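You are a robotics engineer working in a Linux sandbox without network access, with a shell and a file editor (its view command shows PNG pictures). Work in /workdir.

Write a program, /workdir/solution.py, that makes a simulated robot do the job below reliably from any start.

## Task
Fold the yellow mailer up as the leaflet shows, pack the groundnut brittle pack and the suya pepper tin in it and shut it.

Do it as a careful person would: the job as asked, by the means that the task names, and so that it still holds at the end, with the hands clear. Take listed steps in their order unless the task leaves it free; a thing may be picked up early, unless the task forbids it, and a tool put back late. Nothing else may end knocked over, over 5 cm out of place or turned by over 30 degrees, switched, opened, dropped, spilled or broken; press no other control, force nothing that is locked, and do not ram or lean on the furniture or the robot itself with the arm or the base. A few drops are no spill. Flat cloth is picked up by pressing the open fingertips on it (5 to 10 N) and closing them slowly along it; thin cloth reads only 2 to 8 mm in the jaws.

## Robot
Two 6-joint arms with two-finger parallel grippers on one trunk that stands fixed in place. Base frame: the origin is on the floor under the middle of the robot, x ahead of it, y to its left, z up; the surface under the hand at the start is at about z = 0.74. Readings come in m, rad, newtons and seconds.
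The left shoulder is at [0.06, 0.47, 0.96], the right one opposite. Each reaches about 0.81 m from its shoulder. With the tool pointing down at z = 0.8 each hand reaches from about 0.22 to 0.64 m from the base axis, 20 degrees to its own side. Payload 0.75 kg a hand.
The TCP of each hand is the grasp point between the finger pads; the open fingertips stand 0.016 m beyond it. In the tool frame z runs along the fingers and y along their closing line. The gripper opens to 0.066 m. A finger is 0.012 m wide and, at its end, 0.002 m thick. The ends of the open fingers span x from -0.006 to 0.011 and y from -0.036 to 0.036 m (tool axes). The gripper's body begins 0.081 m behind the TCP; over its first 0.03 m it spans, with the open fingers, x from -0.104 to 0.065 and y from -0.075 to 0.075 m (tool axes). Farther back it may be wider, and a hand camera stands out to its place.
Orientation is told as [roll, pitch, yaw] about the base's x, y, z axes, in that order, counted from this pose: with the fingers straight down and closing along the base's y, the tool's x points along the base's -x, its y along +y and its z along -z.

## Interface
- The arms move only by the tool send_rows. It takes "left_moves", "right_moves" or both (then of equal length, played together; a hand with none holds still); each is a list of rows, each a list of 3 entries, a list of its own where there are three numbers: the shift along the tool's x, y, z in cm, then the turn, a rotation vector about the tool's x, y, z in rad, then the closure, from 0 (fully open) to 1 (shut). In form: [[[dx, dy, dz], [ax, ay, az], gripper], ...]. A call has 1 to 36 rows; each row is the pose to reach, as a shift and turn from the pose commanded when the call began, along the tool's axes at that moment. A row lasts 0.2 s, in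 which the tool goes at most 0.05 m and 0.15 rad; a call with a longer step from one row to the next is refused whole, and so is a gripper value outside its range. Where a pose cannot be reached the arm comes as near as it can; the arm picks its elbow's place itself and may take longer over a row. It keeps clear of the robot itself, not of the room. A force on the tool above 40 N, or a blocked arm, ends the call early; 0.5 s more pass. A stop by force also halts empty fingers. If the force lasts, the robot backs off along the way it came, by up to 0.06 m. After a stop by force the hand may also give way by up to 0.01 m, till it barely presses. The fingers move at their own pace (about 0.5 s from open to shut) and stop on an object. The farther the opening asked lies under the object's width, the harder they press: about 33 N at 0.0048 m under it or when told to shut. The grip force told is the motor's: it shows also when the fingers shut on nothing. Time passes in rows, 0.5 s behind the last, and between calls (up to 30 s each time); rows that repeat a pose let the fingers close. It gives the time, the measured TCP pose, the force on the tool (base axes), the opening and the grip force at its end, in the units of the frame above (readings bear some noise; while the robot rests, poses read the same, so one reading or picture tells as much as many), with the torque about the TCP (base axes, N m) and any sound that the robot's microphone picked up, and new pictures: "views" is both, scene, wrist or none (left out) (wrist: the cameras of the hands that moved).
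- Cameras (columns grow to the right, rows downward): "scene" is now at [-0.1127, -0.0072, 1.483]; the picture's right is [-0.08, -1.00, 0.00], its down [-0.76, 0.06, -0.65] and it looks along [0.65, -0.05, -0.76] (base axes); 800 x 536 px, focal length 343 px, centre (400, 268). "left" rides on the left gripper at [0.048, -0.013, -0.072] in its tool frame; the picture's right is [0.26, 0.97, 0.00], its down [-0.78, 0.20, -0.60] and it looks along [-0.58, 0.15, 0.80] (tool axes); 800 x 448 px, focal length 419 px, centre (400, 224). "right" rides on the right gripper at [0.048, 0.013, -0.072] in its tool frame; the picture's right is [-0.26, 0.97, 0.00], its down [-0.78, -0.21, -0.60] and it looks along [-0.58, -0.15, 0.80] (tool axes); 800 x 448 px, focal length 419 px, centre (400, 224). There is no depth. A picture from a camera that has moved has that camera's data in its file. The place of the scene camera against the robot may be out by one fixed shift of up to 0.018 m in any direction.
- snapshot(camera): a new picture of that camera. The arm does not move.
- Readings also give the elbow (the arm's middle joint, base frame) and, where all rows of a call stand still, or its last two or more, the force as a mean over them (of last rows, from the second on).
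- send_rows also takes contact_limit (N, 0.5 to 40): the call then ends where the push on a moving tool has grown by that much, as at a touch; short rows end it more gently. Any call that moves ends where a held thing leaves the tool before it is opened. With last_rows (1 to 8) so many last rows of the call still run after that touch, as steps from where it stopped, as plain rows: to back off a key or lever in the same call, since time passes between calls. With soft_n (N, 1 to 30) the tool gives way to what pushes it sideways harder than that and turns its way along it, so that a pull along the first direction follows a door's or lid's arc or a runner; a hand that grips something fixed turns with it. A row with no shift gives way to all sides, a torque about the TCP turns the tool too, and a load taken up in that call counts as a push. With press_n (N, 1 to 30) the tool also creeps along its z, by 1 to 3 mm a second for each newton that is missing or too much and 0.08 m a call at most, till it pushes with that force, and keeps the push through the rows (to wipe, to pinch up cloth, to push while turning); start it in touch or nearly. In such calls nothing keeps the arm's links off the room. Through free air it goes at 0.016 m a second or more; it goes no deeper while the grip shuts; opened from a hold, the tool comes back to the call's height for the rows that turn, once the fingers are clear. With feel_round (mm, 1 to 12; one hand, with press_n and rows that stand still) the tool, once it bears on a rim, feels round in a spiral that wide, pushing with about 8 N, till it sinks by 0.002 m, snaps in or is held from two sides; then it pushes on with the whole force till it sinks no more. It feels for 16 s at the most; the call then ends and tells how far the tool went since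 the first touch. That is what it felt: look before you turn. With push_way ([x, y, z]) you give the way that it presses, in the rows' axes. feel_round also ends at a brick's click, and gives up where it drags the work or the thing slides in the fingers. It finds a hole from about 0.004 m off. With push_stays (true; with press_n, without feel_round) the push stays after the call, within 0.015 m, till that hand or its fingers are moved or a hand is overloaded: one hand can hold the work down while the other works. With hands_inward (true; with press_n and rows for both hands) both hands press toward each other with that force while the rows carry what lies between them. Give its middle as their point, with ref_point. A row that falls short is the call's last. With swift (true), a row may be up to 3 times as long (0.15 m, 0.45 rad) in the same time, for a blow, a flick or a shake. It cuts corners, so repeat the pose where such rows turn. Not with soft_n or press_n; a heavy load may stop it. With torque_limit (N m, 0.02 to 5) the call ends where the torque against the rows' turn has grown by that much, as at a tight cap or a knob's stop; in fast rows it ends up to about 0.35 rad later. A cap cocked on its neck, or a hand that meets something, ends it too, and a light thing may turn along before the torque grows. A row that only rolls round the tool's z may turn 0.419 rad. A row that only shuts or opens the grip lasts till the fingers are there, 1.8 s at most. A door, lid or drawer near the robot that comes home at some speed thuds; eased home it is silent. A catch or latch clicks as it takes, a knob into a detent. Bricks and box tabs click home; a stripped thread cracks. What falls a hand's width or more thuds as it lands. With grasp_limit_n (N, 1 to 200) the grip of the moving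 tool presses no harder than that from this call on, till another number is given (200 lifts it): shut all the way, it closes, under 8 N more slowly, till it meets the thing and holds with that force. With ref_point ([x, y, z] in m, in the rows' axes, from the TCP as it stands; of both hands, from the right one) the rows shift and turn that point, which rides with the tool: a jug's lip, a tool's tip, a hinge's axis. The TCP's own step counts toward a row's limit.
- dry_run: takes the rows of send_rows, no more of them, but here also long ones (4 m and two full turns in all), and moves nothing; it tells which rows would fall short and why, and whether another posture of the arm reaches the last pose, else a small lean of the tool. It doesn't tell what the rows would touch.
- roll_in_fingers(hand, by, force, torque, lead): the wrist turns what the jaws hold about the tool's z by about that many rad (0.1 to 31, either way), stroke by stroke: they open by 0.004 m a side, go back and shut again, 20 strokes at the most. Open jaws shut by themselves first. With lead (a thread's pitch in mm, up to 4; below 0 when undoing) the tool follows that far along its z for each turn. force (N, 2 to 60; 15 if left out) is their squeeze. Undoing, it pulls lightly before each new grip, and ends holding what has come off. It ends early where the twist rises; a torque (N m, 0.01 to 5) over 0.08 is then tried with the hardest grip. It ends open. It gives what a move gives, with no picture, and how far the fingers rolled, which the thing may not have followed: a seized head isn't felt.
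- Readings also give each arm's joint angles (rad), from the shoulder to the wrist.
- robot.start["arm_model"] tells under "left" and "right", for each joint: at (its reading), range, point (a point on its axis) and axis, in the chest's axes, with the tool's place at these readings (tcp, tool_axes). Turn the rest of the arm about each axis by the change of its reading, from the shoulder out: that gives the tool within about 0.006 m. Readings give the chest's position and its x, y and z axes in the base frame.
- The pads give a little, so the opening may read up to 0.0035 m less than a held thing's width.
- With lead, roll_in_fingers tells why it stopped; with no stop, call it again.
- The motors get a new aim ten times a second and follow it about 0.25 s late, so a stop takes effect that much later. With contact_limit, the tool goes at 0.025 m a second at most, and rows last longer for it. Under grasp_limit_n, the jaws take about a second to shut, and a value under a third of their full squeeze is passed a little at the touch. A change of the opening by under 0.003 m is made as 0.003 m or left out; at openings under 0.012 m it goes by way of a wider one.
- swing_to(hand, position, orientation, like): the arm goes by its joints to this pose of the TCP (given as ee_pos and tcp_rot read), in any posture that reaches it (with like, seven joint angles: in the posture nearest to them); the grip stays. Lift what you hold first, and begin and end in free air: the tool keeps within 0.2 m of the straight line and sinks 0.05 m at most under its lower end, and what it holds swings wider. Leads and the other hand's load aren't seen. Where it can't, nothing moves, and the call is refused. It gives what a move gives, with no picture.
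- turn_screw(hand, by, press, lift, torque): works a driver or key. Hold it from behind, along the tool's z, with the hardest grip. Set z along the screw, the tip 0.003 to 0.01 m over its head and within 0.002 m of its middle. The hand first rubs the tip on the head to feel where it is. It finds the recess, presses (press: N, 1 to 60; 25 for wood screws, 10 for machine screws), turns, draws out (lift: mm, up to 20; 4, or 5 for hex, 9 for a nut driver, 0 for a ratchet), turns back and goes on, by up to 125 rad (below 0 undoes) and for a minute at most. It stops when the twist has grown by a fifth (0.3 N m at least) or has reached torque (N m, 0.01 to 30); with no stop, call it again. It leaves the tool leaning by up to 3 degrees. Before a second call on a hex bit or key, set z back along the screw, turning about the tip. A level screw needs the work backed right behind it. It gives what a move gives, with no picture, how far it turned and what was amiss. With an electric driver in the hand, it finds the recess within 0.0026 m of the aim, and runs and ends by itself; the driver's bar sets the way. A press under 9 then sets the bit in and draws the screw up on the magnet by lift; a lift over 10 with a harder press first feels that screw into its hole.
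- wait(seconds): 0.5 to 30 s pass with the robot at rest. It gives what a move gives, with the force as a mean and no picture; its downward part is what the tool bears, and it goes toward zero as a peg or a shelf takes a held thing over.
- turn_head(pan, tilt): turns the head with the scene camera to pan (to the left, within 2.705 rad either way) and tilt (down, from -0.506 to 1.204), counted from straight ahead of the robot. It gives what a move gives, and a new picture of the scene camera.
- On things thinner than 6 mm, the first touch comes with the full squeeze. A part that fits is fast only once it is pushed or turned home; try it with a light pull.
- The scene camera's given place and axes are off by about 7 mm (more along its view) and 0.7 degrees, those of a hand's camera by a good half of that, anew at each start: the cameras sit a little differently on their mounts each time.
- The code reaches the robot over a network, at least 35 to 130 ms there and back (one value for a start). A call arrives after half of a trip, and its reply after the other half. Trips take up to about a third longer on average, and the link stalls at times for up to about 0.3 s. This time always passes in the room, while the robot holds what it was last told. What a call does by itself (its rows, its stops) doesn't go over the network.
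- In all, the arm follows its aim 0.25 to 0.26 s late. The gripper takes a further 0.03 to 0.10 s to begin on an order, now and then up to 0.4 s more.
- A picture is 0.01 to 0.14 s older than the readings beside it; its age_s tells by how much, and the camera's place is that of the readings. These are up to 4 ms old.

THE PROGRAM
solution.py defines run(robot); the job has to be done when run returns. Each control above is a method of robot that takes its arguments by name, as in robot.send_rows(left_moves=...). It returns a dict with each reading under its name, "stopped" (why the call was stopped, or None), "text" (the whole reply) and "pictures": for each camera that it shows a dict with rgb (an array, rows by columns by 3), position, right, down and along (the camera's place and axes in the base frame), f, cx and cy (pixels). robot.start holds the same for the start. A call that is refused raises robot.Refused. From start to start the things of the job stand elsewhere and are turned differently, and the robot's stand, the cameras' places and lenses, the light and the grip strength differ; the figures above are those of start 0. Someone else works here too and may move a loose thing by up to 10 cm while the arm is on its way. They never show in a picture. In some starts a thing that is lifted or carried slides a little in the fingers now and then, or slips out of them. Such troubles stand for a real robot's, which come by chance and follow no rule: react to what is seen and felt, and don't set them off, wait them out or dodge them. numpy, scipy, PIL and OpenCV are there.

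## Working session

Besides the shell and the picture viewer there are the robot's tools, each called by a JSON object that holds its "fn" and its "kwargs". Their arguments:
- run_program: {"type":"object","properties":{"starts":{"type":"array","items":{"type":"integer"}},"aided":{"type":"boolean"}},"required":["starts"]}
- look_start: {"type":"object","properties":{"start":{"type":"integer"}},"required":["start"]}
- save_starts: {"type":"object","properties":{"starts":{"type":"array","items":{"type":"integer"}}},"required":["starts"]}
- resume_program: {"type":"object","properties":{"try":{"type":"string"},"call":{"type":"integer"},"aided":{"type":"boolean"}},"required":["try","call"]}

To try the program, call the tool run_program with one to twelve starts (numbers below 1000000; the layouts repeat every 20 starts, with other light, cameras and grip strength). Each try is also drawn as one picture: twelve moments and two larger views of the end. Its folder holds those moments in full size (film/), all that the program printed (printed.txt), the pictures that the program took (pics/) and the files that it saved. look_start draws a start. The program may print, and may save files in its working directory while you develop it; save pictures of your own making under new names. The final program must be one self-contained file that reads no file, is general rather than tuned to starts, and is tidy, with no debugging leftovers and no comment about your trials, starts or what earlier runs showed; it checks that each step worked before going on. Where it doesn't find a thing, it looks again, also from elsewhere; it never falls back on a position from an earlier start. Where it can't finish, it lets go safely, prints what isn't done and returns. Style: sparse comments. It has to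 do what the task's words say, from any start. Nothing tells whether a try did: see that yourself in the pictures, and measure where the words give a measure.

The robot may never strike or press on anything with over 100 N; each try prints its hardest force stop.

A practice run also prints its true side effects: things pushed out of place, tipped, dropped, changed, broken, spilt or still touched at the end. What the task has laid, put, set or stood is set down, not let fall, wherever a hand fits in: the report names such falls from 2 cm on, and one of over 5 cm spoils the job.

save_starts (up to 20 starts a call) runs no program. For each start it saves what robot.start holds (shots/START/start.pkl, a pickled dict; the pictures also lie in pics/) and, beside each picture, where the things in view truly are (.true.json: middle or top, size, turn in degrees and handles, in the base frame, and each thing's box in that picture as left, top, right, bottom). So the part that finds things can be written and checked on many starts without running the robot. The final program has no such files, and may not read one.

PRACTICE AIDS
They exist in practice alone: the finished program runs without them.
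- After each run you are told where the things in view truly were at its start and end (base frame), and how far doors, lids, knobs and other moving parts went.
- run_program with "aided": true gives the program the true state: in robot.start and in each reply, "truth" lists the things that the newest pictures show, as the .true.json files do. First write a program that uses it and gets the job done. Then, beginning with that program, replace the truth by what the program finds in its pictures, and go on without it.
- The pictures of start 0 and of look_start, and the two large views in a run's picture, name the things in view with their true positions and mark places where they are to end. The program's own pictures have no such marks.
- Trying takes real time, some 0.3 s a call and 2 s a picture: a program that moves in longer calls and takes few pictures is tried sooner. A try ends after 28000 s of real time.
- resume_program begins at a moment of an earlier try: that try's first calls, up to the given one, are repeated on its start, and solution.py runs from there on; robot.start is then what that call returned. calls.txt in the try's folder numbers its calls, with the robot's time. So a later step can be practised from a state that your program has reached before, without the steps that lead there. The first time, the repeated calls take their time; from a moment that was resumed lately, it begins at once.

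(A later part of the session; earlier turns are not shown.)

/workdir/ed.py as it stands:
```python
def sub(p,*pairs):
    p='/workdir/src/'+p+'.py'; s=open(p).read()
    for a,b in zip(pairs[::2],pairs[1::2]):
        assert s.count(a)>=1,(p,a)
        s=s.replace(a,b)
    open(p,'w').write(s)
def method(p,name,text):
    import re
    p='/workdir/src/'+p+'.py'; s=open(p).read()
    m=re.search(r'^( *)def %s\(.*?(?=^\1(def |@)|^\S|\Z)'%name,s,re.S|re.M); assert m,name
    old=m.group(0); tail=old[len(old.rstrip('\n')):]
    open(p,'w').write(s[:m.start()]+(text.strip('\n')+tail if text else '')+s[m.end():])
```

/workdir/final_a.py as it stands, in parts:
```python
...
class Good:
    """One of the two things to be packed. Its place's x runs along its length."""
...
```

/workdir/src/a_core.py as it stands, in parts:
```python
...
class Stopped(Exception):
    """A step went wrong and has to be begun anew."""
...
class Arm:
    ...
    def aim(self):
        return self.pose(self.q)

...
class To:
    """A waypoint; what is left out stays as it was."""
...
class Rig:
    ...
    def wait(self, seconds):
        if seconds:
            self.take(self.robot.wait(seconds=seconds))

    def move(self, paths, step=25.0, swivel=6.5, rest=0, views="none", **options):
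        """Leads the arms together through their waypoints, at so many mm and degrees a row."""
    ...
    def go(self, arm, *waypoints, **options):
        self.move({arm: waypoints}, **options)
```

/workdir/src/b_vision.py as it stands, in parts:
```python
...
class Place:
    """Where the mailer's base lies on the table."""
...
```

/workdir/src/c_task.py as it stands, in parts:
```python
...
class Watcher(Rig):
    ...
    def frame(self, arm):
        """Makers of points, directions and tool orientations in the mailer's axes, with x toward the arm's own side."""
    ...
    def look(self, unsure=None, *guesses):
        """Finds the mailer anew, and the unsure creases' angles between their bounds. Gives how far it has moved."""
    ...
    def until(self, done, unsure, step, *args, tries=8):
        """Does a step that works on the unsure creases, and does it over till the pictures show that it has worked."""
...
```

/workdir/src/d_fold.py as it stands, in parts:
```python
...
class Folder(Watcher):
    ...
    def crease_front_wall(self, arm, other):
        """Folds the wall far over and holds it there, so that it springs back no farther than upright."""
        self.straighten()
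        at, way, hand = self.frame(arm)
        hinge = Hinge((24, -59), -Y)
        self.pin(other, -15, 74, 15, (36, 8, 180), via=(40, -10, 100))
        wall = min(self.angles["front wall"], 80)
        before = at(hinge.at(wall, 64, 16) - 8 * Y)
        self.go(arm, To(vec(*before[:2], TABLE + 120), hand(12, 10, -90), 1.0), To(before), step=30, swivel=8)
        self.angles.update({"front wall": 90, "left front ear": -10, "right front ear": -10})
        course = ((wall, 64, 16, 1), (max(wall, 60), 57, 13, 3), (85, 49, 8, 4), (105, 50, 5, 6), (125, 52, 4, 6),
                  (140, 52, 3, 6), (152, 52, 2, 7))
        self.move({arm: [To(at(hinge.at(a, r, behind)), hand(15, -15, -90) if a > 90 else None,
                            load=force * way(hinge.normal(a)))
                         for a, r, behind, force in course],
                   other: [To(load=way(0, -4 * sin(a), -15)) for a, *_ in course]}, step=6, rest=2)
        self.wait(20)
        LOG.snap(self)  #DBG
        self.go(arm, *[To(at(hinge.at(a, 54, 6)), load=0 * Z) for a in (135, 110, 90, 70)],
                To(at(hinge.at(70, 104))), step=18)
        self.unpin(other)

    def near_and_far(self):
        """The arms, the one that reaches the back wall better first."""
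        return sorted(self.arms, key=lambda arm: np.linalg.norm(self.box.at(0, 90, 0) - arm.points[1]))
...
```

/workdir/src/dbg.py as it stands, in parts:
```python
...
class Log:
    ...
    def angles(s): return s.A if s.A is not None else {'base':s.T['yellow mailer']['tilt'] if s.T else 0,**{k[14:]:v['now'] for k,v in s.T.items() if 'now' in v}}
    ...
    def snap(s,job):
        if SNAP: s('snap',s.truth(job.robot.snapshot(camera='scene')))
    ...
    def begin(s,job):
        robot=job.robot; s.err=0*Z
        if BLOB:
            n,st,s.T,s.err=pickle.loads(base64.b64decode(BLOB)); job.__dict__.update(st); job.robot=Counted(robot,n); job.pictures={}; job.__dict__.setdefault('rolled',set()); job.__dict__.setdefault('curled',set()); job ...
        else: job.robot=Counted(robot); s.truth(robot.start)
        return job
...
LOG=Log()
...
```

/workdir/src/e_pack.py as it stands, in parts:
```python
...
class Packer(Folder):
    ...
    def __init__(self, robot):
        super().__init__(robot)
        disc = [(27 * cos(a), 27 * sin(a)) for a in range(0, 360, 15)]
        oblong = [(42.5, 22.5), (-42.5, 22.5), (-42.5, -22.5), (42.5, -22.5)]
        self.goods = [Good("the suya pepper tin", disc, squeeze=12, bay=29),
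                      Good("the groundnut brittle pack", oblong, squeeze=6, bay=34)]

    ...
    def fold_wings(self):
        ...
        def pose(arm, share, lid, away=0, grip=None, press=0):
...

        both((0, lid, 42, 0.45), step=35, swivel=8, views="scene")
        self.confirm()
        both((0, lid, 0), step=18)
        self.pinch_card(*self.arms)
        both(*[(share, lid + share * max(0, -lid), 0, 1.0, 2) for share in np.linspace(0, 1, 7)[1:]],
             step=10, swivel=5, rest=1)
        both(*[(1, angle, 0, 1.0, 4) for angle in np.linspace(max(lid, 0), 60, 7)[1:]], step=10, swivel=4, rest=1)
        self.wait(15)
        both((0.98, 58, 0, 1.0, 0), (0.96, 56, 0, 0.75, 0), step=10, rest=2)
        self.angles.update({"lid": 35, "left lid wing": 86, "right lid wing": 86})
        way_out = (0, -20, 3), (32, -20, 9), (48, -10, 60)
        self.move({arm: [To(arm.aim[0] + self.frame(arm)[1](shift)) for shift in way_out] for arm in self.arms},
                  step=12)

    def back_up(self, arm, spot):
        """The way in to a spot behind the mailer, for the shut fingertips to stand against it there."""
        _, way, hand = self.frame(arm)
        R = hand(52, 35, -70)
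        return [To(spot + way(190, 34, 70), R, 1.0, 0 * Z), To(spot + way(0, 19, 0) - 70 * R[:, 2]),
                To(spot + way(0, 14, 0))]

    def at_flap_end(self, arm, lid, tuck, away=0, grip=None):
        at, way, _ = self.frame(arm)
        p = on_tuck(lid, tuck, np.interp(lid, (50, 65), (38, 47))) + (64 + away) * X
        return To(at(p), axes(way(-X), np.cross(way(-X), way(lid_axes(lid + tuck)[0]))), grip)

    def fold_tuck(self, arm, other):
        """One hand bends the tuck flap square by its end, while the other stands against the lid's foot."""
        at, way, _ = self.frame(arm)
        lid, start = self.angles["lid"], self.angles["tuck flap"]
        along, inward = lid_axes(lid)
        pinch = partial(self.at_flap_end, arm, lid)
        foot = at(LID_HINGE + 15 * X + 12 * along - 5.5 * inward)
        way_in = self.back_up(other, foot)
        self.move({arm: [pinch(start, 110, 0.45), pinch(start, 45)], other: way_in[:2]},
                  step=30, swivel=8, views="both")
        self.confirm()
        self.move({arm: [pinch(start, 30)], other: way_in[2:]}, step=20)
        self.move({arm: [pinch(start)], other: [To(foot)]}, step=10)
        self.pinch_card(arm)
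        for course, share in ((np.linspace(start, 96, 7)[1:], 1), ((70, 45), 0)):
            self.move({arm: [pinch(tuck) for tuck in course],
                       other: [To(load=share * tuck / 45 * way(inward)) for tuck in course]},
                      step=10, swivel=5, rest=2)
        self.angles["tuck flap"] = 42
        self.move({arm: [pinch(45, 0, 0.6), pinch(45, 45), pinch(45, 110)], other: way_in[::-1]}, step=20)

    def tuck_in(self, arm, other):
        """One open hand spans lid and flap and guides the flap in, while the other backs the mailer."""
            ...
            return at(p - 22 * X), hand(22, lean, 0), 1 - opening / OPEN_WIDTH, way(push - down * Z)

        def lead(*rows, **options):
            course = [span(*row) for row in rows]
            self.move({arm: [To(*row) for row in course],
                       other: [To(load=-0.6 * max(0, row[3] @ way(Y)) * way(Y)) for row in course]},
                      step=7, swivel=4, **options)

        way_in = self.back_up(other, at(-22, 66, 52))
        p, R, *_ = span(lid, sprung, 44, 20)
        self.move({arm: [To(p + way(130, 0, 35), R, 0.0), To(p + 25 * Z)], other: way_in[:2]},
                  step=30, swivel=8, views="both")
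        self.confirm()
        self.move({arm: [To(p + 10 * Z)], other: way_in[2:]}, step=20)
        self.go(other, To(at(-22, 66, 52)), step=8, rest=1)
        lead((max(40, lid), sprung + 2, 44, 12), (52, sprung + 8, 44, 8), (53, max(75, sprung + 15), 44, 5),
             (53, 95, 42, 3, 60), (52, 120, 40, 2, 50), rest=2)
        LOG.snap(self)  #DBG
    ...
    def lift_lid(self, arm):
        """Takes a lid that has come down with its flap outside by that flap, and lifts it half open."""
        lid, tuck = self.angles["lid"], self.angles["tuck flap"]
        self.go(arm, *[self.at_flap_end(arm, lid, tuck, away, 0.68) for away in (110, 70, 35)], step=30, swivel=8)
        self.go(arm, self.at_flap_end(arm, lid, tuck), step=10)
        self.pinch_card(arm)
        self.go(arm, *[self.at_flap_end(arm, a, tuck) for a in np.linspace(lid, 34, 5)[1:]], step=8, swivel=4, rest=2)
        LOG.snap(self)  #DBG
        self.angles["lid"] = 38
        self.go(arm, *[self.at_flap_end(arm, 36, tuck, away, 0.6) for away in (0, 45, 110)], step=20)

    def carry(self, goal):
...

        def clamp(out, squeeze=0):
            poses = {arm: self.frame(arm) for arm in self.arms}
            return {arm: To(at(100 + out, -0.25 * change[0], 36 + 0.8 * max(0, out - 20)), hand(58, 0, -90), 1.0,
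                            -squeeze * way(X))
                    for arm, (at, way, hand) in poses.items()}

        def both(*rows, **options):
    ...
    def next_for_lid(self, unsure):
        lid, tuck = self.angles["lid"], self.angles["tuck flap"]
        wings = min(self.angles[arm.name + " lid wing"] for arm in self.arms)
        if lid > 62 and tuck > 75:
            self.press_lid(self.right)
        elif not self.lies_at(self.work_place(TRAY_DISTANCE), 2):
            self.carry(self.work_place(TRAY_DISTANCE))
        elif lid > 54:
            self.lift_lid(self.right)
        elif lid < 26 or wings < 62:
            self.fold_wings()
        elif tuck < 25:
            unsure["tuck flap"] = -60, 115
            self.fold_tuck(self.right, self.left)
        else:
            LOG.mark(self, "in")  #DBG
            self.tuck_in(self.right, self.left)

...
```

{"fn": "resume_program", "kwargs": {"try": "092_start200", "call": 285, "aided": true}}

```text
start 200: the program crashed; ended at 1065 s after 84 calls; force stops 1, the hardest at 40 N; side effects: none; picture: runs/094_start200/film.png
truly, at the start (base frame, m): yellow mailer middle [0.38, -0.142, 0.741], turned -28.0 degrees; groundnut brittle pack middle [0.423, -0.402, 0.749], turned 6.0 degrees; yellow mailer inside top [0.382, -0.139, 0.743], turned -28.0 degrees; suya pepper tin middle [0.564, 0.239, 0.749], turned -50.0 degrees; yellow mailer left lid wing middle [0.368, 0.07, 0.741], turned to 0.0 degrees (shut 90.0, open 0.0); yellow mailer left back ear middle [0.316, -0.006, 0.741], turned to 0.0 degrees (shut 90.0, open 0.0); yellow mailer lid middle [0.465, 0.018, 0.741], turned to -0.0 degrees (shut 90.0, open 0.0); yellow mailer back wall middle [0.423, -0.061,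 0.741], turned to -0.0 degrees (shut 90.0, open 0.0); yellow mailer left outer wall middle [0.265, -0.081, 0.741], turned to -0.0 degrees (shut 90.0, open 0.0); yellow mailer tuck flap middle [0.506, 0.094, 0.741], turned to -0.0 degrees (shut 90.0, open 0.0); yellow mailer left wall top middle [0.233, -0.064, 0.741], turned to 0.0 degrees (shut 90.0, open 0.0); yellow mailer front wall middle [0.338, -0.223, 0.741], turned to 0.0 degrees (shut 90.0, open 0.0); yellow mailer left inner wall middle [0.202, -0.048, 0.741], turned to 0.0 degrees (shut 90.0, open 0.0); yellow mailer right front ear middle [0.445, -0.279, 0.741], turned to -0.0 degrees (shut 90.0, open 0.0); yellow mailer left front ear middle [0.231, -0.165, 0.741], turned to -0.0 degrees (shut 90.0, open 0.0); yellow mailer right lid wing middle [0.564, -0.034, 0.741], turned to 0.0 degrees (shut 90.0, open 0.0)
truly, at the end (base frame, m): yellow mailer middle [0.348, -0.143, 0.741], turned -59.0 degrees; groundnut brittle pack middle [0.381, -0.174, 0.752], turned 36.0 degrees; yellow mailer inside top [0.351, -0.141, 0.743], turned -59.0 degrees; suya pepper tin middle [0.34, -0.114, 0.752], turned -29.0 degrees; yellow mailer tuck flap middle [0.33, -0.154, 0.919], turned to 41.0 degrees (shut 90.0, open 0.0); yellow mailer right lid wing middle [0.403, -0.214, 0.847], turned to 84.2 degrees (shut 90.0, open 0.0); yellow mailer lid middle [0.375, -0.127, 0.858], turned to 26.8 degrees (shut 90.0, open 0.0); yellow mailer right wall top middle [0.397, -0.225, 0.807], turned to 80.8 degrees (shut 90.0, open 0.0); yellow mailer right inner wall middle [0.395, -0.221, 0.776], turned to 98.5 degrees (shut 90.0, open 0.0); yellow mailer right outer wall middle [0.399, -0.228, 0.774], turned to 89.6 degrees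 (shut 90.0, open 0.0); yellow mailer front wall middle [0.298, -0.174, 0.774], turned to 90.6 degrees (shut 90.0, open 0.0); yellow mailer left lid wing middle [0.31, -0.061, 0.847], turned to 82.9 degrees (shut 90.0, open 0.0); yellow mailer back wall middle [0.398, -0.113, 0.774], turned to 90.5 degrees (shut 90.0, open 0.0); yellow mailer left wall top middle [0.299, -0.062, 0.807], turned to 82.9 degrees (shut 90.0, open 0.0); yellow mailer left inner wall middle [0.301, -0.065, 0.775], turned to 96.4 degrees (shut 90.0, open 0.0); yellow mailer left outer wall middle [0.297, -0.059, 0.774], turned to 89.6 degrees (shut 90.0, open 0.0)
truly, parts that move: yellow mailer left lid wing turns from 90 (shut) to 0 (open) degrees: 0 at the start, -3.6 to 89.9 on the way, 82.9 at the end; yellow mailer left back ear turns from 90 (shut) to 0 (open) degrees: 0 at the start, 0 to 168.1 on the way, 89.5 at the end; yellow mailer lid turns from 90 (shut) to 0 (open) degrees: -0 at the start, -34.1 to 91.5 on the way, 26.8 at the end; yellow mailer back wall turns from 90 (shut) to 0 (open) degrees: -0 at the start, -0.1 to 92.3 on the way, 90.5 at the end; yellow mailer left outer wall turns from 90 (shut) to 0 (open) degrees: -0 at the start, -0 to 90.4 on the way, 89.6 at the end; yellow mailer tuck flap turns from 90 (shut) to 0 (open) degrees: -0 at the start, -77.4 to 98.4 on the way, 41 at the end; yellow mailer left wall top turns from 90 (shut) to 0 (open) degrees: 0 at the start, -0.1 to 98.2 on the way, 82.9 at the end; yellow mailer front wall turns from 90 (shut) to 0 (open) degrees: 0 at the start, 0 to 151.5 on the way, 90.6 at the end
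Traceback (most recent call last):
  File "solution.py", line 2004, in run
    if LOG.skip(job, number): continue  #DBG
       ~~~~~~~~^^^^^^^^^^^^^
  File "solution.py", line 404, in skip
    if not number: experiment(job)
                   ~~~~~~~~~~^^^^^
  File "solution.py", line 2028, in experiment
    job.until(lambda: job.angles["lid"] > 86 and job.angles["tuck flap"] > 75, unsure, job.next_for_lid, unsure, tries=12)
    ~~~~~~~~~^^^^^^^^^^^^^^^^^^^^^^^^^^^^^^^^^^^^^^^^^^^^^^^^^^^^^^^^^^^^^^^^^^^^^^^^^^^^^^^^^^^^^^^^^^^^^^^^^^^^^^^^^^^^^
  File "solution.py", line 1107, in until
    raise Failed("it did not work in %d tries" % tries)
<run_path>.Failed: it did not work in 12 tries
```

```bash
cd /workdir && ./lg 094 230 | grep -v "^[0-9]* carry:14\|^[0-9]* carry:21" | head -90
```

```text
241 experiment:3 |L p(-329 -37 184) e(-1 -1 -6) F(4 7 1) w66   # M(377 2 741)y-89 t0 F=89 B=91 lid=74 tuck=-44 lfe=90 rfe=90 lbe=90 rbe=90 lo=90 lt=83 li=96 ro=90 rt=81 ri=99 lw=89 rw=89 
242 experiment:3 |R p(333 -35 184) e(1 -1 -6) F(-3 6 1) w66   
  look3 r0 q0.82 o0.94 (381 6 -89) d(-2.5 1.9 -0.6) lid=72/74 tuck=-46/-44 lw=74/89 rw=92/89
  look3 r0 q0.91 o0.95 (381 4 -89) d(-0.1 1.6 -0.3) 
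245 carry:20 |L p(-99 6 37) e(1 1 1) F(-14 7 -8) w0 |R p(98 5 36) e(-2 -0 0) F(14 6 -8) w0   # M(365 0 741)y-90 t0 lid=73 
  look3 r0 q0.82 o0.96 (369 3 -90) d(-1.6 2.3 -0.1) lid=72/73 tuck=-45/-44 lw=74/89 rw=89/89
248 lift_lid:3 |R p(98 -71 141) e(-1 -0 -2) F(2 -3 4) w20   
249 lift_lid:4 |R p(65 -70 141) e(1 1 -2) F(3 -3 3) w20   
250 pinch_card:1 |R p(64 -70 140) e(-0 1 -3) F(3 -5 6) w2   # M(366 0 741)y-90 t0 B=90 lid=70 
251 lift_lid:6 |R p(64 4 198) e(0 0 -0) F(1 -3 -5) w2   # M(366 -2 749)y-90 t7 lid=44 tuck=-48 lw=88 rw=88 
snap # M(366 -1 749)y-90 t7 
253 lift_lid:9 |R p(175 -1 196) e(1 -0 -0) F(-2 5 -6) w26   # M(374 -5 741)y-85 t0 lid=43 tuck=-45 
  look3 r0 q0.60 o0.89 (379 0 -85) d(-3.7 2.4 -0.2) lid=42/43 tuck=-50/-45 lw=84/88 rw=83/88
  look3 r0 q0.80 o0.91 (379 -4 -85) d(0.5 2.7 -0.3) 
256 carry:20 |L p(-95 1 39) e(5 -4 3) F(-23 -6 3) w0 |R p(101 4 35) e(1 -1 -1) F(17 6 -7) w0   # M(353 -3 742)y-89 t1 lw=89 rw=89 
  look3 r0 q0.63 o0.91 (357 2 -90) d(-2.4 1.7 0.2) lid=42/43 tuck=-50/-45 lw=81/88 rw=89/88
  look3 r0 q0.84 o0.90 (357 -2 -89) d(1.1 1.9 0.2) 
260 carry:20 |L p(-98 -7 38) e(2 -5 2) F(-25 -6 4) w0 |R p(98 -5 36) e(-2 -3 0) F(24 -5 3) w0   # M(355 0 742)y-90 t0 lw=89 rw=89 
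  look3 ..r130 q0.72 o0.88 (360 1 -90) d(-1.0 1.9 -0.7) lid=41/43 tuck=-51/-45 lw=78/88 rw=89/88
263 fold_tuck:8 |R p(110 -11 187) e(1 -2 -3) F(2 -4 3) w38 |L p(-35 100 118) e(1 -3 -1) F(-7 -11 2) w0   
  look3 r0 q0.82 o0.88 (360 0 -90) d(0.1 2.1 -0.6) 
264 fold_tuck:11 |R p(96 -8 187) e(2 1 -3) F(3 -4 3) w38 |L p(16 68 79) e(2 -2 0) F(-7 -10 3) w0   
265 fold_tuck:12 |R p(64 -10 187) e(-0 -1 -3) F(3 -3 3) w38 |L p(15 57 79) e(1 1 0) F(9 12 -4) w0   
266 pinch_card:1 |R p(63 -9 186) e(-1 0 -4) F(2 -4 3) w2   # M(356 -1 745)y-91 t3 tuck=-50 
267 fold_tuck:15 |R p(64 -44 121) e(-0 -3 -4) F(1 -1 -0) w2 |L p(15 53 82) e(1 -3 3) F(-2 -2 -1) w0   # M(364 0 742)y-90 t0 lid=46 tuck=88 
268 fold_tuck:15 |R p(66 -55 149) e(2 -1 -6) F(-2 1 -1) w2 |L p(16 55 83) e(2 -1 4) F(-3 -4 -2) w0   # M(361 -4 742)y-90 t0 lid=45 tuck=40 
269 fold_tuck:19 |R p(175 -54 153) e(1 -1 -1) F(-1 4 -6) w26 |L p(-176 95 149) e(-0 4 0) F(3 11 -4) w0   # M(361 -4 741)y-90 t0 
  look3 r0 q0.92 o0.98 (366 -2 -90) d(-0.4 2.3 -0.5) lid=43/45 tuck=39/40 lw=77/88 rw=89/88
== checkpoint in call 270 t 887.7 clicks 4
271 tuck_in:21 |R p(-22 -61 179) e(0 1 -3) F(8 -6 -1) w66 |L p(-72 110 93) e(1 -3 1) F(-5 -12 2) w0   
  look3 r0 q0.91 o0.98 (366 -3 -90) d(-0.0 2.4 -0.4) 
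272 tuck_in:24 |R p(-23 -62 167) e(-1 -0 0) F(-1 2 3) w66 |L p(-23 78 51) e(-1 -2 -1) F(-6 -10 3) w0   
273 tuck_in:25 |L p(-22 65 53) e(-0 -1 1) F(7 12 -6) w0   
274 lead:2 |R p(-26 -47 94) e(-4 -10 -3) F(9 -12 3) w52 |L p(-26 73 56) e(-4 7 4) F(5 13 -4) w0   # M(371 1 742)y-90 t0 F=90 lid=61 tuck=98 
276 lead:2 |R p(-23 -55 63) e(-1 -7 -4) F(2 -6 11) w49 |L p(-27 74 56) e(-5 8 4) F(4 11 -3) w0   # F=91 B=91 lid=75 tuck=90 lw=89 rw=89 
278 tuck_in:34 |L p(-210 104 121) e(2 4 -1) F(3 10 -4) w0   # lid=81 tuck=66 
279 tuck_in:38 |R p(-19 7 71) e(3 6 4) F(11 -6 16) w65   # lid=87 tuck=40 
snap # ri=98 
281 hold_shut:2 |R p(-20 8 72) e(2 7 5) F(10 -7 21) w65   # tuck=38 
snap # tuck=32 
284 hold_shut:6 |R p(-21 3 137) e(1 2 -0) F(1 1 -5) w66   # lid=74 tuck=41 
285 rest:3   # M(396 6 741)y-88 t0 
  look3 ..r35 q0.85 o0.96 (396 9 -88) d(-1.3 -2.0 0.1) lid=75/74 tuck=42/41 lw=92/89 rw=83/89
  look3 r0 q0.89 o0.97 (396 7 -87) d(0.6 -2.0 0.3) 
287 carry:20 |L p(-99 9 38) e(1 -0 2) F(-15 6 -8) w0 |R p(98 8 37) e(-2 -2 1) F(15 7 -7) w0   # M(378 0 742)y-90 t0 
  look3 ..r35 q0.62 o0.94 (379 6 -90) d(-4.5 -0.5 -0.1) lid=75/74 tuck=40/41 lw=75/89 rw=86/89
  look3 r0 q0.88 o0.97 (379 1 -90) d(0.4 -0.9 -0.2) 
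291 carry:20 |L p(-99 4 37) e(1 -1 1) F(-15 7 -7) w0 |R p(97 1 38) e(-3 -4 2) F(14 7 -6) w0   # M(365 0 741)y-90 t0 
  look3 r0 q0.88 o0.96 (365 2 -90) d(-0.8 -1.0 -0.1) lid=74/74 tuck=39/41 lw=92/89 rw=83/89
294 lift_lid:3 |R p(99 -96 79) e(-0 -2 0) F(2 -2 -2) w21  TABLE right 1  
295 lift_lid:4 |R p(63 -95 76) e(-1 -1 -2) F(3 -3 5) w21  TABLE right 1  
296 pinch_card:1 |R p(63 -94 76) e(-1 -0 -2) F(2 -2 3) w2  TABLE right 1  # M(365 0 741)y-90 t0 tuck=40 
297 lift_lid:6 |R p(64 -42 169) e(0 -1 -4) F(1 -1 -6) w2   # M(369 -2 751)y-90 t9 lid=46 tuck=35 lw=88 rw=88 
299 lift_lid:9 |R p(175 -43 166) e(1 1 -3) F(-2 4 -7) w26   # M(342 -91 743)y-65 t1 lid=44 tuck=36 
300 rest:3   # M(348 -143 741)y-59 t0 B=90 lid=27 tuck=41 lw=83 rw=84 
  look3 ..r130 q0.91 o0.95 (353 -142 -59) d(2.2 2.2 0.1) lid=29/27 tuck=42/41 lw=77/83 rw=92/84
STOPPED out of reach
  look3 r0 q0.89 o0.94 (353 -142 -59) d(2.2 2.2 0.1) lid=29/27 tuck=41/41 lw=15/83 rw=92/84
STOPPED out of reach
  look3 r0 q0.90 o0.94 (353 -142 -59) d(2.3 2.1 0.1) lid=29/27 tuck=42/41 lw=76/83 rw=92/84
STOPPED out of reach
  look3 r0 q0.91 o0.95 (353 -142 -59) d(2.2 2.2 0.1) lid=29/27 tuck=42/41 lw=78/83 rw=92/84
Traceback (most recent call last):
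  File "solution.py", line 2004, in run
    if LOG.skip(job, number): continue  #DBG
       ~~~~~~~~^^^^^^^^^^^^^
  File "solution.py", line 404, in skip
    if not number: experiment(job)
                   ~~~~~~~~~~^^^^^
  File "solution.py", line 2028, in experiment
    job.until(lambda: job.angles["lid"] > 86 and job.angles["tuck flap"] > 75, unsure, job.next_for_lid, unsure, tries=12)
```

```bash
cd /workdir && python3 sm.py 07[67] | cut -c1-260; python3 sm.py 089 | cut -c1-300; for r in runs/07[67]*/log.txt runs/089*/log.txt runs/093*/log.txt; do grep -A2 " lead:2" $r | grep lead | sed 's/.*|R p(\([^)]*\)) e(\([^)]*\)).*|L p([^)]*) e(\([^)]*\)).*#/e(\2) L(\3)/; s/M([^)]*)y[^ ]* t[0-9]* //; s/[lr][wi]=[0-9]* //g; s/[BF]=9[0-9] //g' | tr '\n' '|'; echo; done
```

```text
076_start104 |1@12 T [!the suya pepper tin has been m] T T |2@45 S |3@51 pry spat over [!stopped in row 26 (left hand):] S <q0.84 d-0.1,6.3> over |4@94 ears [!out of reach] ears [!out of reach] ears [!out of reach] ears S ears [!out of reach] ears |5@179 back 
076_start109 |1@12 T T |2@36 S |3@42 pry spat over |4@68 ears ears |5@100 S back scoop roll seat |6@164 scoop roll seat |7@189 T T |8@211 wings tuck in in |9@239
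076_start111 |1@12 T T |2@36 S |3@42 pry spat over |4@68 ears S ears |5@105 back scoop roll seat |6@160 scoop roll seat |7@185 T T |8@207 wings tuck carry in in |9@239
076_start113 |1@12 T T |2@36 S |3@42 pry spat over |4@68 ears ears |5@100 back scoop roll seat |6@155 scoop roll seat |7@180 shift T T |8@209 wings tuck in in |9@237
076_start114 |1@21 T T |2@45 S S |3@56 pry spat over |4@82 ears ears S ears |5@131 back scoop roll seat |6@186 shift scoop roll seat |7@218 T T |8@240 wings tuck in in [!stopped in row 14 (right hand)] carry lift_lid in in |9@291
076_start115 |1@12 T T |2@36 S |3@42 pry spat over |4@68 ears ears |5@100 S back scoop roll seat |6@147 scoop roll seat |7@172 T T [!the groundnut brittle pack has] T |8@203 wings [!the mailer has been moved] wings carry carry tuck carry in in |9@251
077_start120 |1@12 T T |2@36 S S |3@47 pry pry spat over |4@77 ears S ears |5@114 back scoop roll seat |6@169 scoop roll seat |7@194 T T |8@216 wings tuck carry in in |9@248
077_start121 |1@12 T T |2@36 S |3@42 pry pry spat over |4@72 ears ears |5@104 back scoop roll seat |6@159 scoop roll seat |7@184 T T |8@206 wings tuck in in |9@234
077_start122 |1@12 T T |2@36 S |3@42 pry spat over |4@68 ears ears |5@100 back scoop roll seat |6@155 scoop roll seat |7@180 T T |8@202 wings tuck in in |9@230
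077_start123 |1@12 T T |2@36 S |3@42 pry spat over |4@68 ears ears |5@100 S back scoop roll seat |6@164 scoop roll seat |7@189 T T |8@211 wings tuck in in |9@239
077_start125 |1@12 T T |2@36 S S |3@47 pry pry spat over |4@77 ears S ears [!stopped in row 5 (right hand):] |5@119 back scoop roll seat |6@174 scoop roll seat |7@199 T T |8@221 wings tuck in in |9@249
077_start126 |1@12 T T |2@36 S S |3@47 pry spat over |4@73 ears ears |5@105 back scoop roll seat |6@160 shift scoop roll seat |7@192 T T |8@214 wings tuck in in |9@242
077_start127 |1@12 T T |2@36 S |3@42 pry pry pry pry [!the ear does not come up] pry spat over |4@94 ears S ears |5@131 back scoop roll seat |6@186 scoop roll seat |7@211 T T |8@233 wings tuck in in |9@261
077_start128 |1@12 T |2@27 S S |3@38 pry pry spat over over |4@77 S ears [!stopped in row 8 (left hand):] ears ears |5@125 back scoop roll seat |6@180 scoop roll seat |7@209 T T |8@231 wings <q0.06 d0.4,1.2> tuck in in |9@259
077_start130 |1@12 T T |2@36 S |3@42 pry spat over |4@68 ears S ears |5@105 back scoop roll seat |6@160 scoop roll seat |7@185 T T |8@207 wings tuck in in |9@235
077_start132 |1@12 T T |2@36 S |3@42 pry spat over |4@68 ears ears |5@100 back scoop roll seat |6@155 scoop roll seat |7@180 T T |8@202 wings tuck in in |9@230
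077_start136 |1@12 T T |2@36 S |3@42 pry spat over |4@68 ears S ears |5@105 back scoop roll seat |6@160 scoop roll seat |7@185 T T |8@207 wings tuck in in |9@235
077_start137 |1@12 T T |2@36 S |3@42 pry spat over over |4@77 ears S ears ears |5@126 back scoop roll seat |6@181 scoop roll seat |7@206 T T |8@228 wings tuck in in |9@256
089_start138 |1@12 T T |2@36 S S |3@42 pry spat over over |4@77 ears S S ears |5@118 back scoop roll seat |6@169 scoop roll seat |7@194 T T |8@216 wings tuck in in |9@244
089_start139 |1@12 T T |2@36 S S |3@42 pry spat over over |4@77 ears S S ears |5@118 back scoop roll seat |6@169 shift scoop roll seat |7@201 T T |8@223 wings tuck in in |9@251
089_start140 |1@12 T T |2@36 S S S S |3@47 pry pry spat over |4@79 ears S S ears |5@121 back scoop roll seat |6@172 scoop roll seat |7@197 T T |8@219 wings tuck in in |9@247
089_start142 |1@12 T T |2@36 S S |3@42 pry spat over over |4@77 ears ears |5@113 back scoop roll seat |6@164 scoop roll seat |7@189 T T |8@211 wings tuck in in |9@239
089_start143 |1@12 T T |2@36 S S |3@42 pry spat over over |4@77 ears ears |5@113 back scoop roll seat |6@164 scoop roll seat |7@189 T T |8@211 wings [!out of reach] carry tuck in in |9@250
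089_start144 |1@12 T T |2@36 S S |3@42 pry spat over |4@69 ears ears |5@105 S S back scoop roll seat |6@161 scoop roll seat |7@186 shift T T |8@215 wings tuck in in |9@243
089_start149 |1@12 T T [!the groundnut brittle pack is] T [!the groundnut brittle pack has] T |2@57 S S |3@63 pry spat over |4@90 ears ears |5@127 S S back scoop roll seat |6@183 shift scoop roll seat |7@215 T T |8@237 wings tuck in in |9@265
089_start151 |1@12 T T |2@36 S S |3@42 pry spat over |4@68 ears ears S S ears |5@123 back scoop roll seat |6@174 scoop roll seat |7@199 T T |8@221 wings <q0.32 d1.9,1.2> tuck in in |9@249
089_start153 |1@12 T T |2@36 S S |3@42 pry spat over [!stopped in row 25 (right hand)] S <q0.80 d1.0,6.1> S over [!stopped in row 21 (right hand)] S S over |4@102 ears ears |5@138 back scoop roll seat |6@189 scoop roll seat |7@214 T T |8@236 wings <q0.43 d0.3,1.5> tuck carry carry in in |9@272
089_start154 |1@12 T T |2@36 S S S S |3@47 pry spat over |4@73 ears ears ears [!stopped in row 4 (right hand):] S S ears |5@139 back scoop roll seat |6@190 scoop roll seat |7@215 T T |8@237 wings tuck in in |9@265
089_start158 |1@12 T T |2@36 S S |3@42 pry spat over |4@68 ears ears |5@105 S S back scoop roll seat |6@161 shift scoop roll seat |7@193 T T |8@215 wings tuck in in |9@243
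089_start159 |1@12 T T |2@36 S S |3@42 pry pry spat over |4@72 ears ears S S ears ears |5@141 back scoop roll seat |6@192 scoop roll seat |7@217 T T |8@239 wings tuck carry in in |9@271
e(-1 -1 -0) L(-0 0 2) lid=52 tuck=122 |e(4 8 -2) L(0 -0 4) lid=67 tuck=125 |
e(-1 -1 0) L(-1 -1 1) lid=52 tuck=123 |e(6 11 -1) L(1 -3 2) lid=63 tuck=130 |
e(-2 -4 -1) L(-3 3 1) lid=57 tuck=112 |e(4 7 -4) L(-1 1 3) lid=73 tuck=120 |
e(-0 -0 0) L(-2 1 1) lid=52 tuck=123 |e(5 7 -2) L(-0 0 3) lid=65 tuck=126 |
e(-1 -1 -0) L(-0 1 2) lid=54 tuck=121 |e(4 8 -0) L(-0 -1 2) lid=68 tuck=126 |e(-0 -0 -0) L(1 -1 1) lid=53 tuck=122 |e(4 5 -2) L(1 -1 2) lid=71 tuck=123 |
e(-0 1 0) L(0 0 3) lid=52 tuck=122 |e(6 9 -2) L(1 -1 3) lid=66 tuck=126 |
e(-3 -2 -0) L(-1 2 2) lid=55 tuck=119 |e(4 5 -2) L(-0 1 3) lid=68 tuck=121 |
e(-2 -2 1) L(-3 2 1) lid=55 tuck=120 |e(4 7 -1) L(-1 0 3) lid=68 tuck=124 |
e(-1 1 0) L(-0 1 1) lid=51 tuck=125 rt=81 |e(4 9 0) L(1 -2 3) lid=63 tuck=128 |
e(-1 -1 -1) L(-1 1 4) lid=54 tuck=121 |e(5 8 -2) L(1 0 6) lid=69 tuck=126 |
e(-1 0 -1) L(-1 1 1) lid=52 tuck=123 |e(5 8 -1) L(1 -1 2) lid=65 tuck=126 |
e(-2 -2 0) L(-0 1 4) lid=53 tuck=119 |e(4 7 -1) L(1 -1 4) lid=66 tuck=123 |
e(-1 -1 -0) L(1 1 2) lid=53 tuck=121 |e(4 8 -2) L(1 0 4) lid=67 tuck=124 |
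e(-0 1 1) L(0 1 3) lid=52 tuck=123 |e(4 9 0) L(1 0 5) lid=66 tuck=126 |
e(-0 1 1) L(-0 1 4) lid=50 tuck=125 |e(6 9 -1) L(1 -1 5) lid=63 tuck=127 |
e(-0 0 0) L(-1 1 2) lid=52 tuck=126 |e(5 8 -1) L(0 -0 3) lid=66 tuck=128 |
e(-0 -2 -0) L(0 1 3) lid=54 tuck=119 |e(4 8 -2) L(2 -0 4) lid=68 tuck=124 |
e(-1 -0 -0) L(0 1 1) lid=52 tuck=123 |e(6 9 -2) L(2 -2 2) lid=67 tuck=128 |
e(-2 -0 0) L(-0 1 2) lid=54 tuck=119 |e(6 10 -3) L(0 -1 3) lid=68 tuck=127 |
e(-2 -1 1) L(-1 -0 2) lid=52 tuck=120 |e(6 6 -4) L(0 -1 3) lid=68 tuck=127 |
e(-2 -2 1) L(0 0 2) lid=53 tuck=120 |e(4 5 -2) L(-0 -0 3) lid=68 tuck=122 |
e(-1 1 1) L(-1 1 0) lid=52 tuck=126 |e(7 10 -0) L(1 -3 2) lid=64 tuck=132 |
e(-2 0 2) L(-1 1 2) lid=52 tuck=123 |e(7 11 -1) L(2 -3 3) lid=64 tuck=130 |
e(-3 -2 -1) L(-1 3 2) lid=55 tuck=118 |e(5 7 -2) L(0 1 4) lid=69 tuck=122 |
e(-1 0 -0) L(-1 0 2) lid=53 tuck=127 |e(5 8 -2) L(-1 -1 2) lid=67 tuck=128 |
e(-1 -1 2) L(-1 0 1) lid=54 tuck=118 |e(5 7 1) L(0 -1 2) lid=67 tuck=122 |
e(-1 0 -0) L(-0 1 1) lid=50 tuck=125 |e(7 10 -1) L(2 -1 2) lid=62 tuck=129 |
e(-2 -1 0) L(-1 0 2) lid=54 tuck=122 |e(3 9 -1) L(1 -1 3) lid=69 tuck=125 |
e(0 -0 1) L(-0 1 1) lid=52 tuck=119 |e(5 7 -0) L(1 -1 2) lid=66 tuck=123 |
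e(-1 1 -1) L(-1 -1 2) lid=52 tuck=124 |e(7 8 -1) L(2 -2 5) lid=65 tuck=126 |
e(1 -1 -0) L(-0 1 3) lid=55 tuck=121 |e(7 9 -3) L(1 -2 3) lid=66 tuck=129 |
e(-0 -0 1) L(-1 2 1) lid=52 tuck=123 |e(6 8 -1) L(1 0 2) lid=64 tuck=126 |
```

```bash
cd /workdir && cat > e1.py <<'E'
from ed import *
sub('e_pack',
'''        self.goods = [Good(''','''        self.flap_missed = False
        self.goods = [Good(''',
'''                      step=10, swivel=5, rest=2)
        self.angles["tuck flap"] = 42
        self.move({arm: [pinch(45, 0, 0.6), pinch(45, 45), pinch(45, 110)], other: way_in[::-1]}, step=20)
''','''                      step=10, swivel=5, rest=2)
            self.wait(seconds * share)
        self.angles["tuck flap"], self.flap_missed = sprung - 3, False
        self.move({arm: [pinch(sprung, 0, 0.6), pinch(sprung, 45), pinch(sprung, 110)], other: way_in[::-1]}, step=20)
''',
'''        for course, share in ((np.linspace(start, 96, 7)[1:], 1), ((70, 45), 0)):
''','''        seconds, sprung = (20, 58) if self.flap_missed else (0, 45)
        for course, share in ((np.linspace(start, 96, 7)[1:], 1), ((70, sprung), 0)):
''',
'''        LOG.snap(self)  #DBG
        lead((60, 116, 39, 0, 50, 3), (70, 112, 38, 0, 50, 6), rest=2)
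        LOG.snap(self)  #DBG
        _, behind, above = (arm.pose()[0] - arm.aim[0]) @ self.box.R
        if behind < -9 or above > 9:
            raise Stopped("the flap has not gone in")
''','''        LOG.snap(self)  #DBG
        check(-7)
        lead((60, 116, 39, 0, 50, 3), (70, 112, 38, 0, 50, 6), rest=2)
        LOG.snap(self)  #DBG
        check(-2)
''',
'''        way_in = self.back_up(other, at(-22, 66, 52))
''','''        def check(limit):
            _, behind, above = (arm.pose()[0] - arm.aim[0]) @ self.box.R
            if behind < limit or above > 9:
                self.flap_missed = True
                lead((53, 95, 42, 5), (48, sprung, 46, 15))
                raise Stopped("the flap has caught on the front wall")

        way_in = self.back_up(other, at(-22, 66, 52))
''',
'''        elif tuck < 25:
''','''        elif tuck < (55 if self.flap_missed else 25):
''',
'''        self.angles["lid"] = 38
        self.go(arm, *[self.at_flap_end(arm, 36, tuck, away, 0.6) for away in (0, 45, 110)], step=20)
''','''        self.wait(15)
        self.angles["lid"] = 46
        self.go(arm, self.at_flap_end(arm, 48, tuck), self.at_flap_end(arm, 48, tuck, 0, 0.5), step=8, rest=3)
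        self.go(arm, *[self.at_flap_end(arm, 48, tuck, away) for away in (45, 110)], step=12)
''',
'''        def clamp(out, squeeze=0):
            poses = {arm: self.frame(arm) for arm in self.arms}
            return {arm: To(at(100 + out, -0.25 * change[0], 36 + 0.8 * max(0, out - 20)), hand(58, 0, -90), 1.0,
                            -squeeze * way(X))
                    for arm, (at, way, hand) in poses.items()}
''','''        def clamp(out, squeeze=0):
            frames, square = {arm: self.frame(arm) for arm in self.arms}, goal.R @ self.box.R.T
            return {arm: To(at(100 + out, -0.25 * change[0], 36 + 0.8 * max(0, out - 20)), square @ hand(58, 0, -90),
                            1.0, -squeeze * way(X))
                    for arm, (at, way, hand) in frames.items()}
''')
E
python3 e1.py; wc -l runs/094_start200/calls.txt; sed -n '1,2p;313,317p' runs/094_start200/calls.txt; grep -n "checkpoint\|^28[45] \|^29[23] \|^300 " runs/094_start200/log.txt | cut -c1-100
cat > x.py <<'E'
def experiment(job):
    job.flap_missed=False
    unsure = {"lid": (-25, 94), "tuck flap": (-60, 115), "left lid wing": (-5, 92), "right lid wing": (-5, 92)}
    job.until(lambda: job.angles["lid"] > 86 and job.angles["tuck flap"] > 75, unsure, job.next_for_lid, unsure, tries=8)
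E
sed -i "s/job.angles.setdefault('base',0)/job.angles.setdefault('base',0); job.__dict__.setdefault('flap_missed',False)/" src/dbg.py
python3 mk.py exp in 094_start200 x.py
```

```text
369 runs/094_start200/calls.txt
1 2.2 s swing_to
2 3.7 s swing_to
313 881.1 s send_rows
314 884.4 s send_rows
315 887.7 s send_rows
316 892.7 s send_rows
317 894.3 s send_rows
41:== checkpoint in call 270 t 887.7 clicks 4
55:284 hold_shut:6 |R p(-21 3 137) e(1 2 -0) F(1 1 -5) w66   # lid=74 tuck=41 
56:285 rest:3   # M(396 6 741)y-88 t0 
67:292 carry:21 |L p(-207 3 107) e(3 -2 -1) F(3 6 -6) w0 |R p(210 4 107) e(-0 -0 -1) F(-2 6 -6) w0  
68:293 rest:3   
76:300 rest:3   # M(348 -143 741)y-59 t0 B=90 lid=27 tuck=41 lw=83 rw=84 
runs/094_start200 ['== checkpoint in call 270 t 887.7 clicks 4\n']
2035 lines
```

{"fn": "resume_program", "kwargs": {"try": "094_start200", "call": 315, "aided": true}}

```text
start 200: the program ran to its end; ended at 942 s after 15 calls; force stops 0; side effects: none; picture: runs/095_start200/film.png
truly, at the start (base frame, m): yellow mailer middle [0.38, -0.142, 0.741], turned -28.0 degrees; groundnut brittle pack middle [0.423, -0.402, 0.749], turned 6.0 degrees; yellow mailer inside top [0.382, -0.139, 0.743], turned -28.0 degrees; suya pepper tin middle [0.564, 0.239, 0.749], turned -50.0 degrees; yellow mailer left lid wing middle [0.368, 0.07, 0.741], turned to 0.0 degrees (shut 90.0, open 0.0); yellow mailer left back ear middle [0.316, -0.006, 0.741], turned to 0.0 degrees (shut 90.0, open 0.0); yellow mailer lid middle [0.465, 0.018, 0.741], turned to -0.0 degrees (shut 90.0, open 0.0); yellow mailer back wall middle [0.423, -0.061, 0.741], turned to -0.0 degrees (shut 90.0, open 0.0); yellow mailer left outer wall middle [0.265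, -0.081, 0.741], turned to -0.0 degrees (shut 90.0, open 0.0); yellow mailer tuck flap middle [0.506, 0.094, 0.741], turned to -0.0 degrees (shut 90.0, open 0.0); yellow mailer left wall top middle [0.233, -0.064, 0.741], turned to 0.0 degrees (shut 90.0, open 0.0); yellow mailer front wall middle [0.338, -0.223, 0.741], turned to 0.0 degrees (shut 90.0, open 0.0); yellow mailer left inner wall middle [0.202, -0.048, 0.741], turned to 0.0 degrees (shut 90.0, open 0.0); yellow mailer right front ear middle [0.445, -0.279, 0.741], turned to -0.0 degrees (shut 90.0, open 0.0); yellow mailer left front ear middle [0.231, -0.165, 0.741], turned to -0.0 degrees (shut 90.0, open 0.0); yellow mailer right lid wing middle [0.564, -0.034, 0.741], turned to 0.0 degrees (shut 90.0, open 0.0)
truly, at the end (base frame, m): yellow mailer right wall top middle [0.369, -0.097, 0.807], turned to 80.7 degrees (shut 90.0, open 0.0); yellow mailer left wall top middle [0.357, 0.093, 0.807], turned to 82.9 degrees (shut 90.0, open 0.0); yellow mailer right outer wall middle [0.369, -0.1, 0.774], turned to 89.6 degrees (shut 90.0, open 0.0); yellow mailer right lid wing middle [0.369, -0.089, 0.78], turned to 89.1 degrees (shut 90.0, open 0.0); yellow mailer right inner wall middle [0.368, -0.093, 0.776], turned to 98.6 degrees (shut 90.0, open 0.0); yellow mailer left outer wall middle [0.357, 0.096, 0.774], turned to 89.6 degrees (shut 90.0, open 0.0); yellow mailer left lid wing middle [0.358, 0.085, 0.78], turned to 89.1 degrees (shut 90.0, open 0.0); yellow mailer left inner wall middle [0.357, 0.089, 0.775], turned to 96.4 degrees (shut 90.0, open 0.0); yellow mailer lid middle [0.363, -0.002, 0.804], turned to 91.5 degrees (shut 90.0, open 0.0); yellow mailer front wall middle [0.304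, -0.006, 0.774], turned to 89.4 degrees (shut 90.0, open 0.0); yellow mailer tuck flap middle [0.307, -0.006, 0.773], turned to 88.1 degrees (shut 90.0, open 0.0); yellow mailer back wall middle [0.421, 0.002, 0.774], turned to 90.8 degrees (shut 90.0, open 0.0)
truly, parts that move: yellow mailer left lid wing turns from 90 (shut) to 0 (open) degrees: 0 at the start, 0 to 89.1 on the way, 89.1 at the end; yellow mailer left back ear turns from 90 (shut) to 0 (open) degrees: 0 at the start, 0 to 0 on the way, 0 at the end; yellow mailer lid turns from 90 (shut) to 0 (open) degrees: -0 at the start, -0 to 91.5 on the way, 91.5 at the end; yellow mailer back wall turns from 90 (shut) to 0 (open) degrees: -0 at the start, -0 to 90.8 on the way, 90.8 at the end; yellow mailer left outer wall turns from 90 (shut) to 0 (open) degrees: -0 at the start, -0 to 90.4 on the way, 89.6 at the end; yellow mailer tuck flap turns from 90 (shut) to 0 (open) degrees: -0 at the start, -49.8 to 112.5 on the way, 88.1 at the end; yellow mailer left wall top turns from 90 (shut) to 0 (open) degrees: 0 at the start, 0 to 82.9 on the way, 82.9 at the end; yellow mailer front wall turns from 90 (shut) to 0 (open) degrees: 0 at the start, 0 to 89.6 on the way, 89.4 at the end
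The mailer is folded, packed and shut.
```

```bash
cd /workdir && ./lg 095 200 | grep -v "^[0-9]* carry:14\|^[0-9]* carry:21\|^  look3 r0 q[^ ]* o[^ ]* ([^)]*) d([^)]*) $" | head -70
```

```text
== checkpoint in call 270 t 887.7 clicks 4
271 tuck_in:28 |R p(-22 -62 180) e(0 -0 -2) F(9 -5 -2) w66 |L p(-73 109 92) e(0 -4 1) F(-5 -10 3) w0   # M(361 -4 741)y-90 t0 F=89 B=90 lid=45 tuck=40 lfe=90 rfe=90 lbe=90 rbe=90 lo=90 lt=83 li=96 ro=
272 tuck_in:31 |R p(-22 -63 167) e(-0 -1 -0) F(-2 2 3) w66 |L p(-23 77 50) e(-0 -3 -2) F(-6 -8 3) w0   
273 tuck_in:32 |L p(-22 64 54) e(-0 -2 2) F(8 12 -5) w0   
274 lead:2 |R p(-23 -42 94) e(-1 -5 -4) F(6 -9 1) w51 |L p(-24 70 55) e(-2 4 3) F(3 10 -4) w0   # M(369 -2 743)y-90 t1 F=90 lid=60 tuck=111 
276 lead:2 |R p(-18 -45 62) e(4 2 -6) F(-1 -2 9) w50 |L p(-24 70 55) e(-2 4 3) F(5 15 -4) w0   # M(370 -5 741)y-88 t0 lid=76 tuck=112 lw=89 rw=89 
278 tuck_in:40 |L p(-210 104 122) e(2 4 -0) F(3 10 -4) w0   
279 tuck_in:44 |R p(-18 1 67) e(4 6 1) F(11 -6 11) w65   # F=89 B=91 lid=92 tuck=88 
281 hold_shut:2 |R p(-18 2 66) e(4 6 -0) F(10 -6 18) w65   
284 hold_shut:6 |R p(-21 -3 136) e(1 1 -1) F(-0 -0 -4) w66   
  look3 r0 q0.89 o0.96 (365 -1 -86) d(-3.1 -7.5 1.5) lid=91/92 tuck=86/88 lw=92/89 rw=74/89
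```

```bash
cd /workdir && cat > x.py <<'E'
def experiment(job):
    real=job.confirm
    def once():
        real(); job.box=Place(*(job.box.values+[-14,0,0])); job.confirm=real
    job.confirm=once
    unsure = {"lid": (-25, 94), "tuck flap": (-60, 115), "left lid wing": (-5, 92), "right lid wing": (-5, 92)}
    job.until(lambda: job.angles["lid"] > 86 and job.angles["tuck flap"] > 75, unsure, job.next_for_lid, unsure, tries=10)
E
python3 mk.py exp in 094_start200 x.py
cat > lgs <<'E'
#!/bin/bash
./lg $1 ${2:-200} | grep -v "^[0-9]* carry:14\|^[0-9]* carry:21\|^  look[23] r0 q[^ ]* o[^ ]* ([^)]*) d([^)]*) $"
E
chmod +x lgs
```

```text
runs/094_start200 ['== checkpoint in call 270 t 887.7 clicks 4\n']
2038 lines
```

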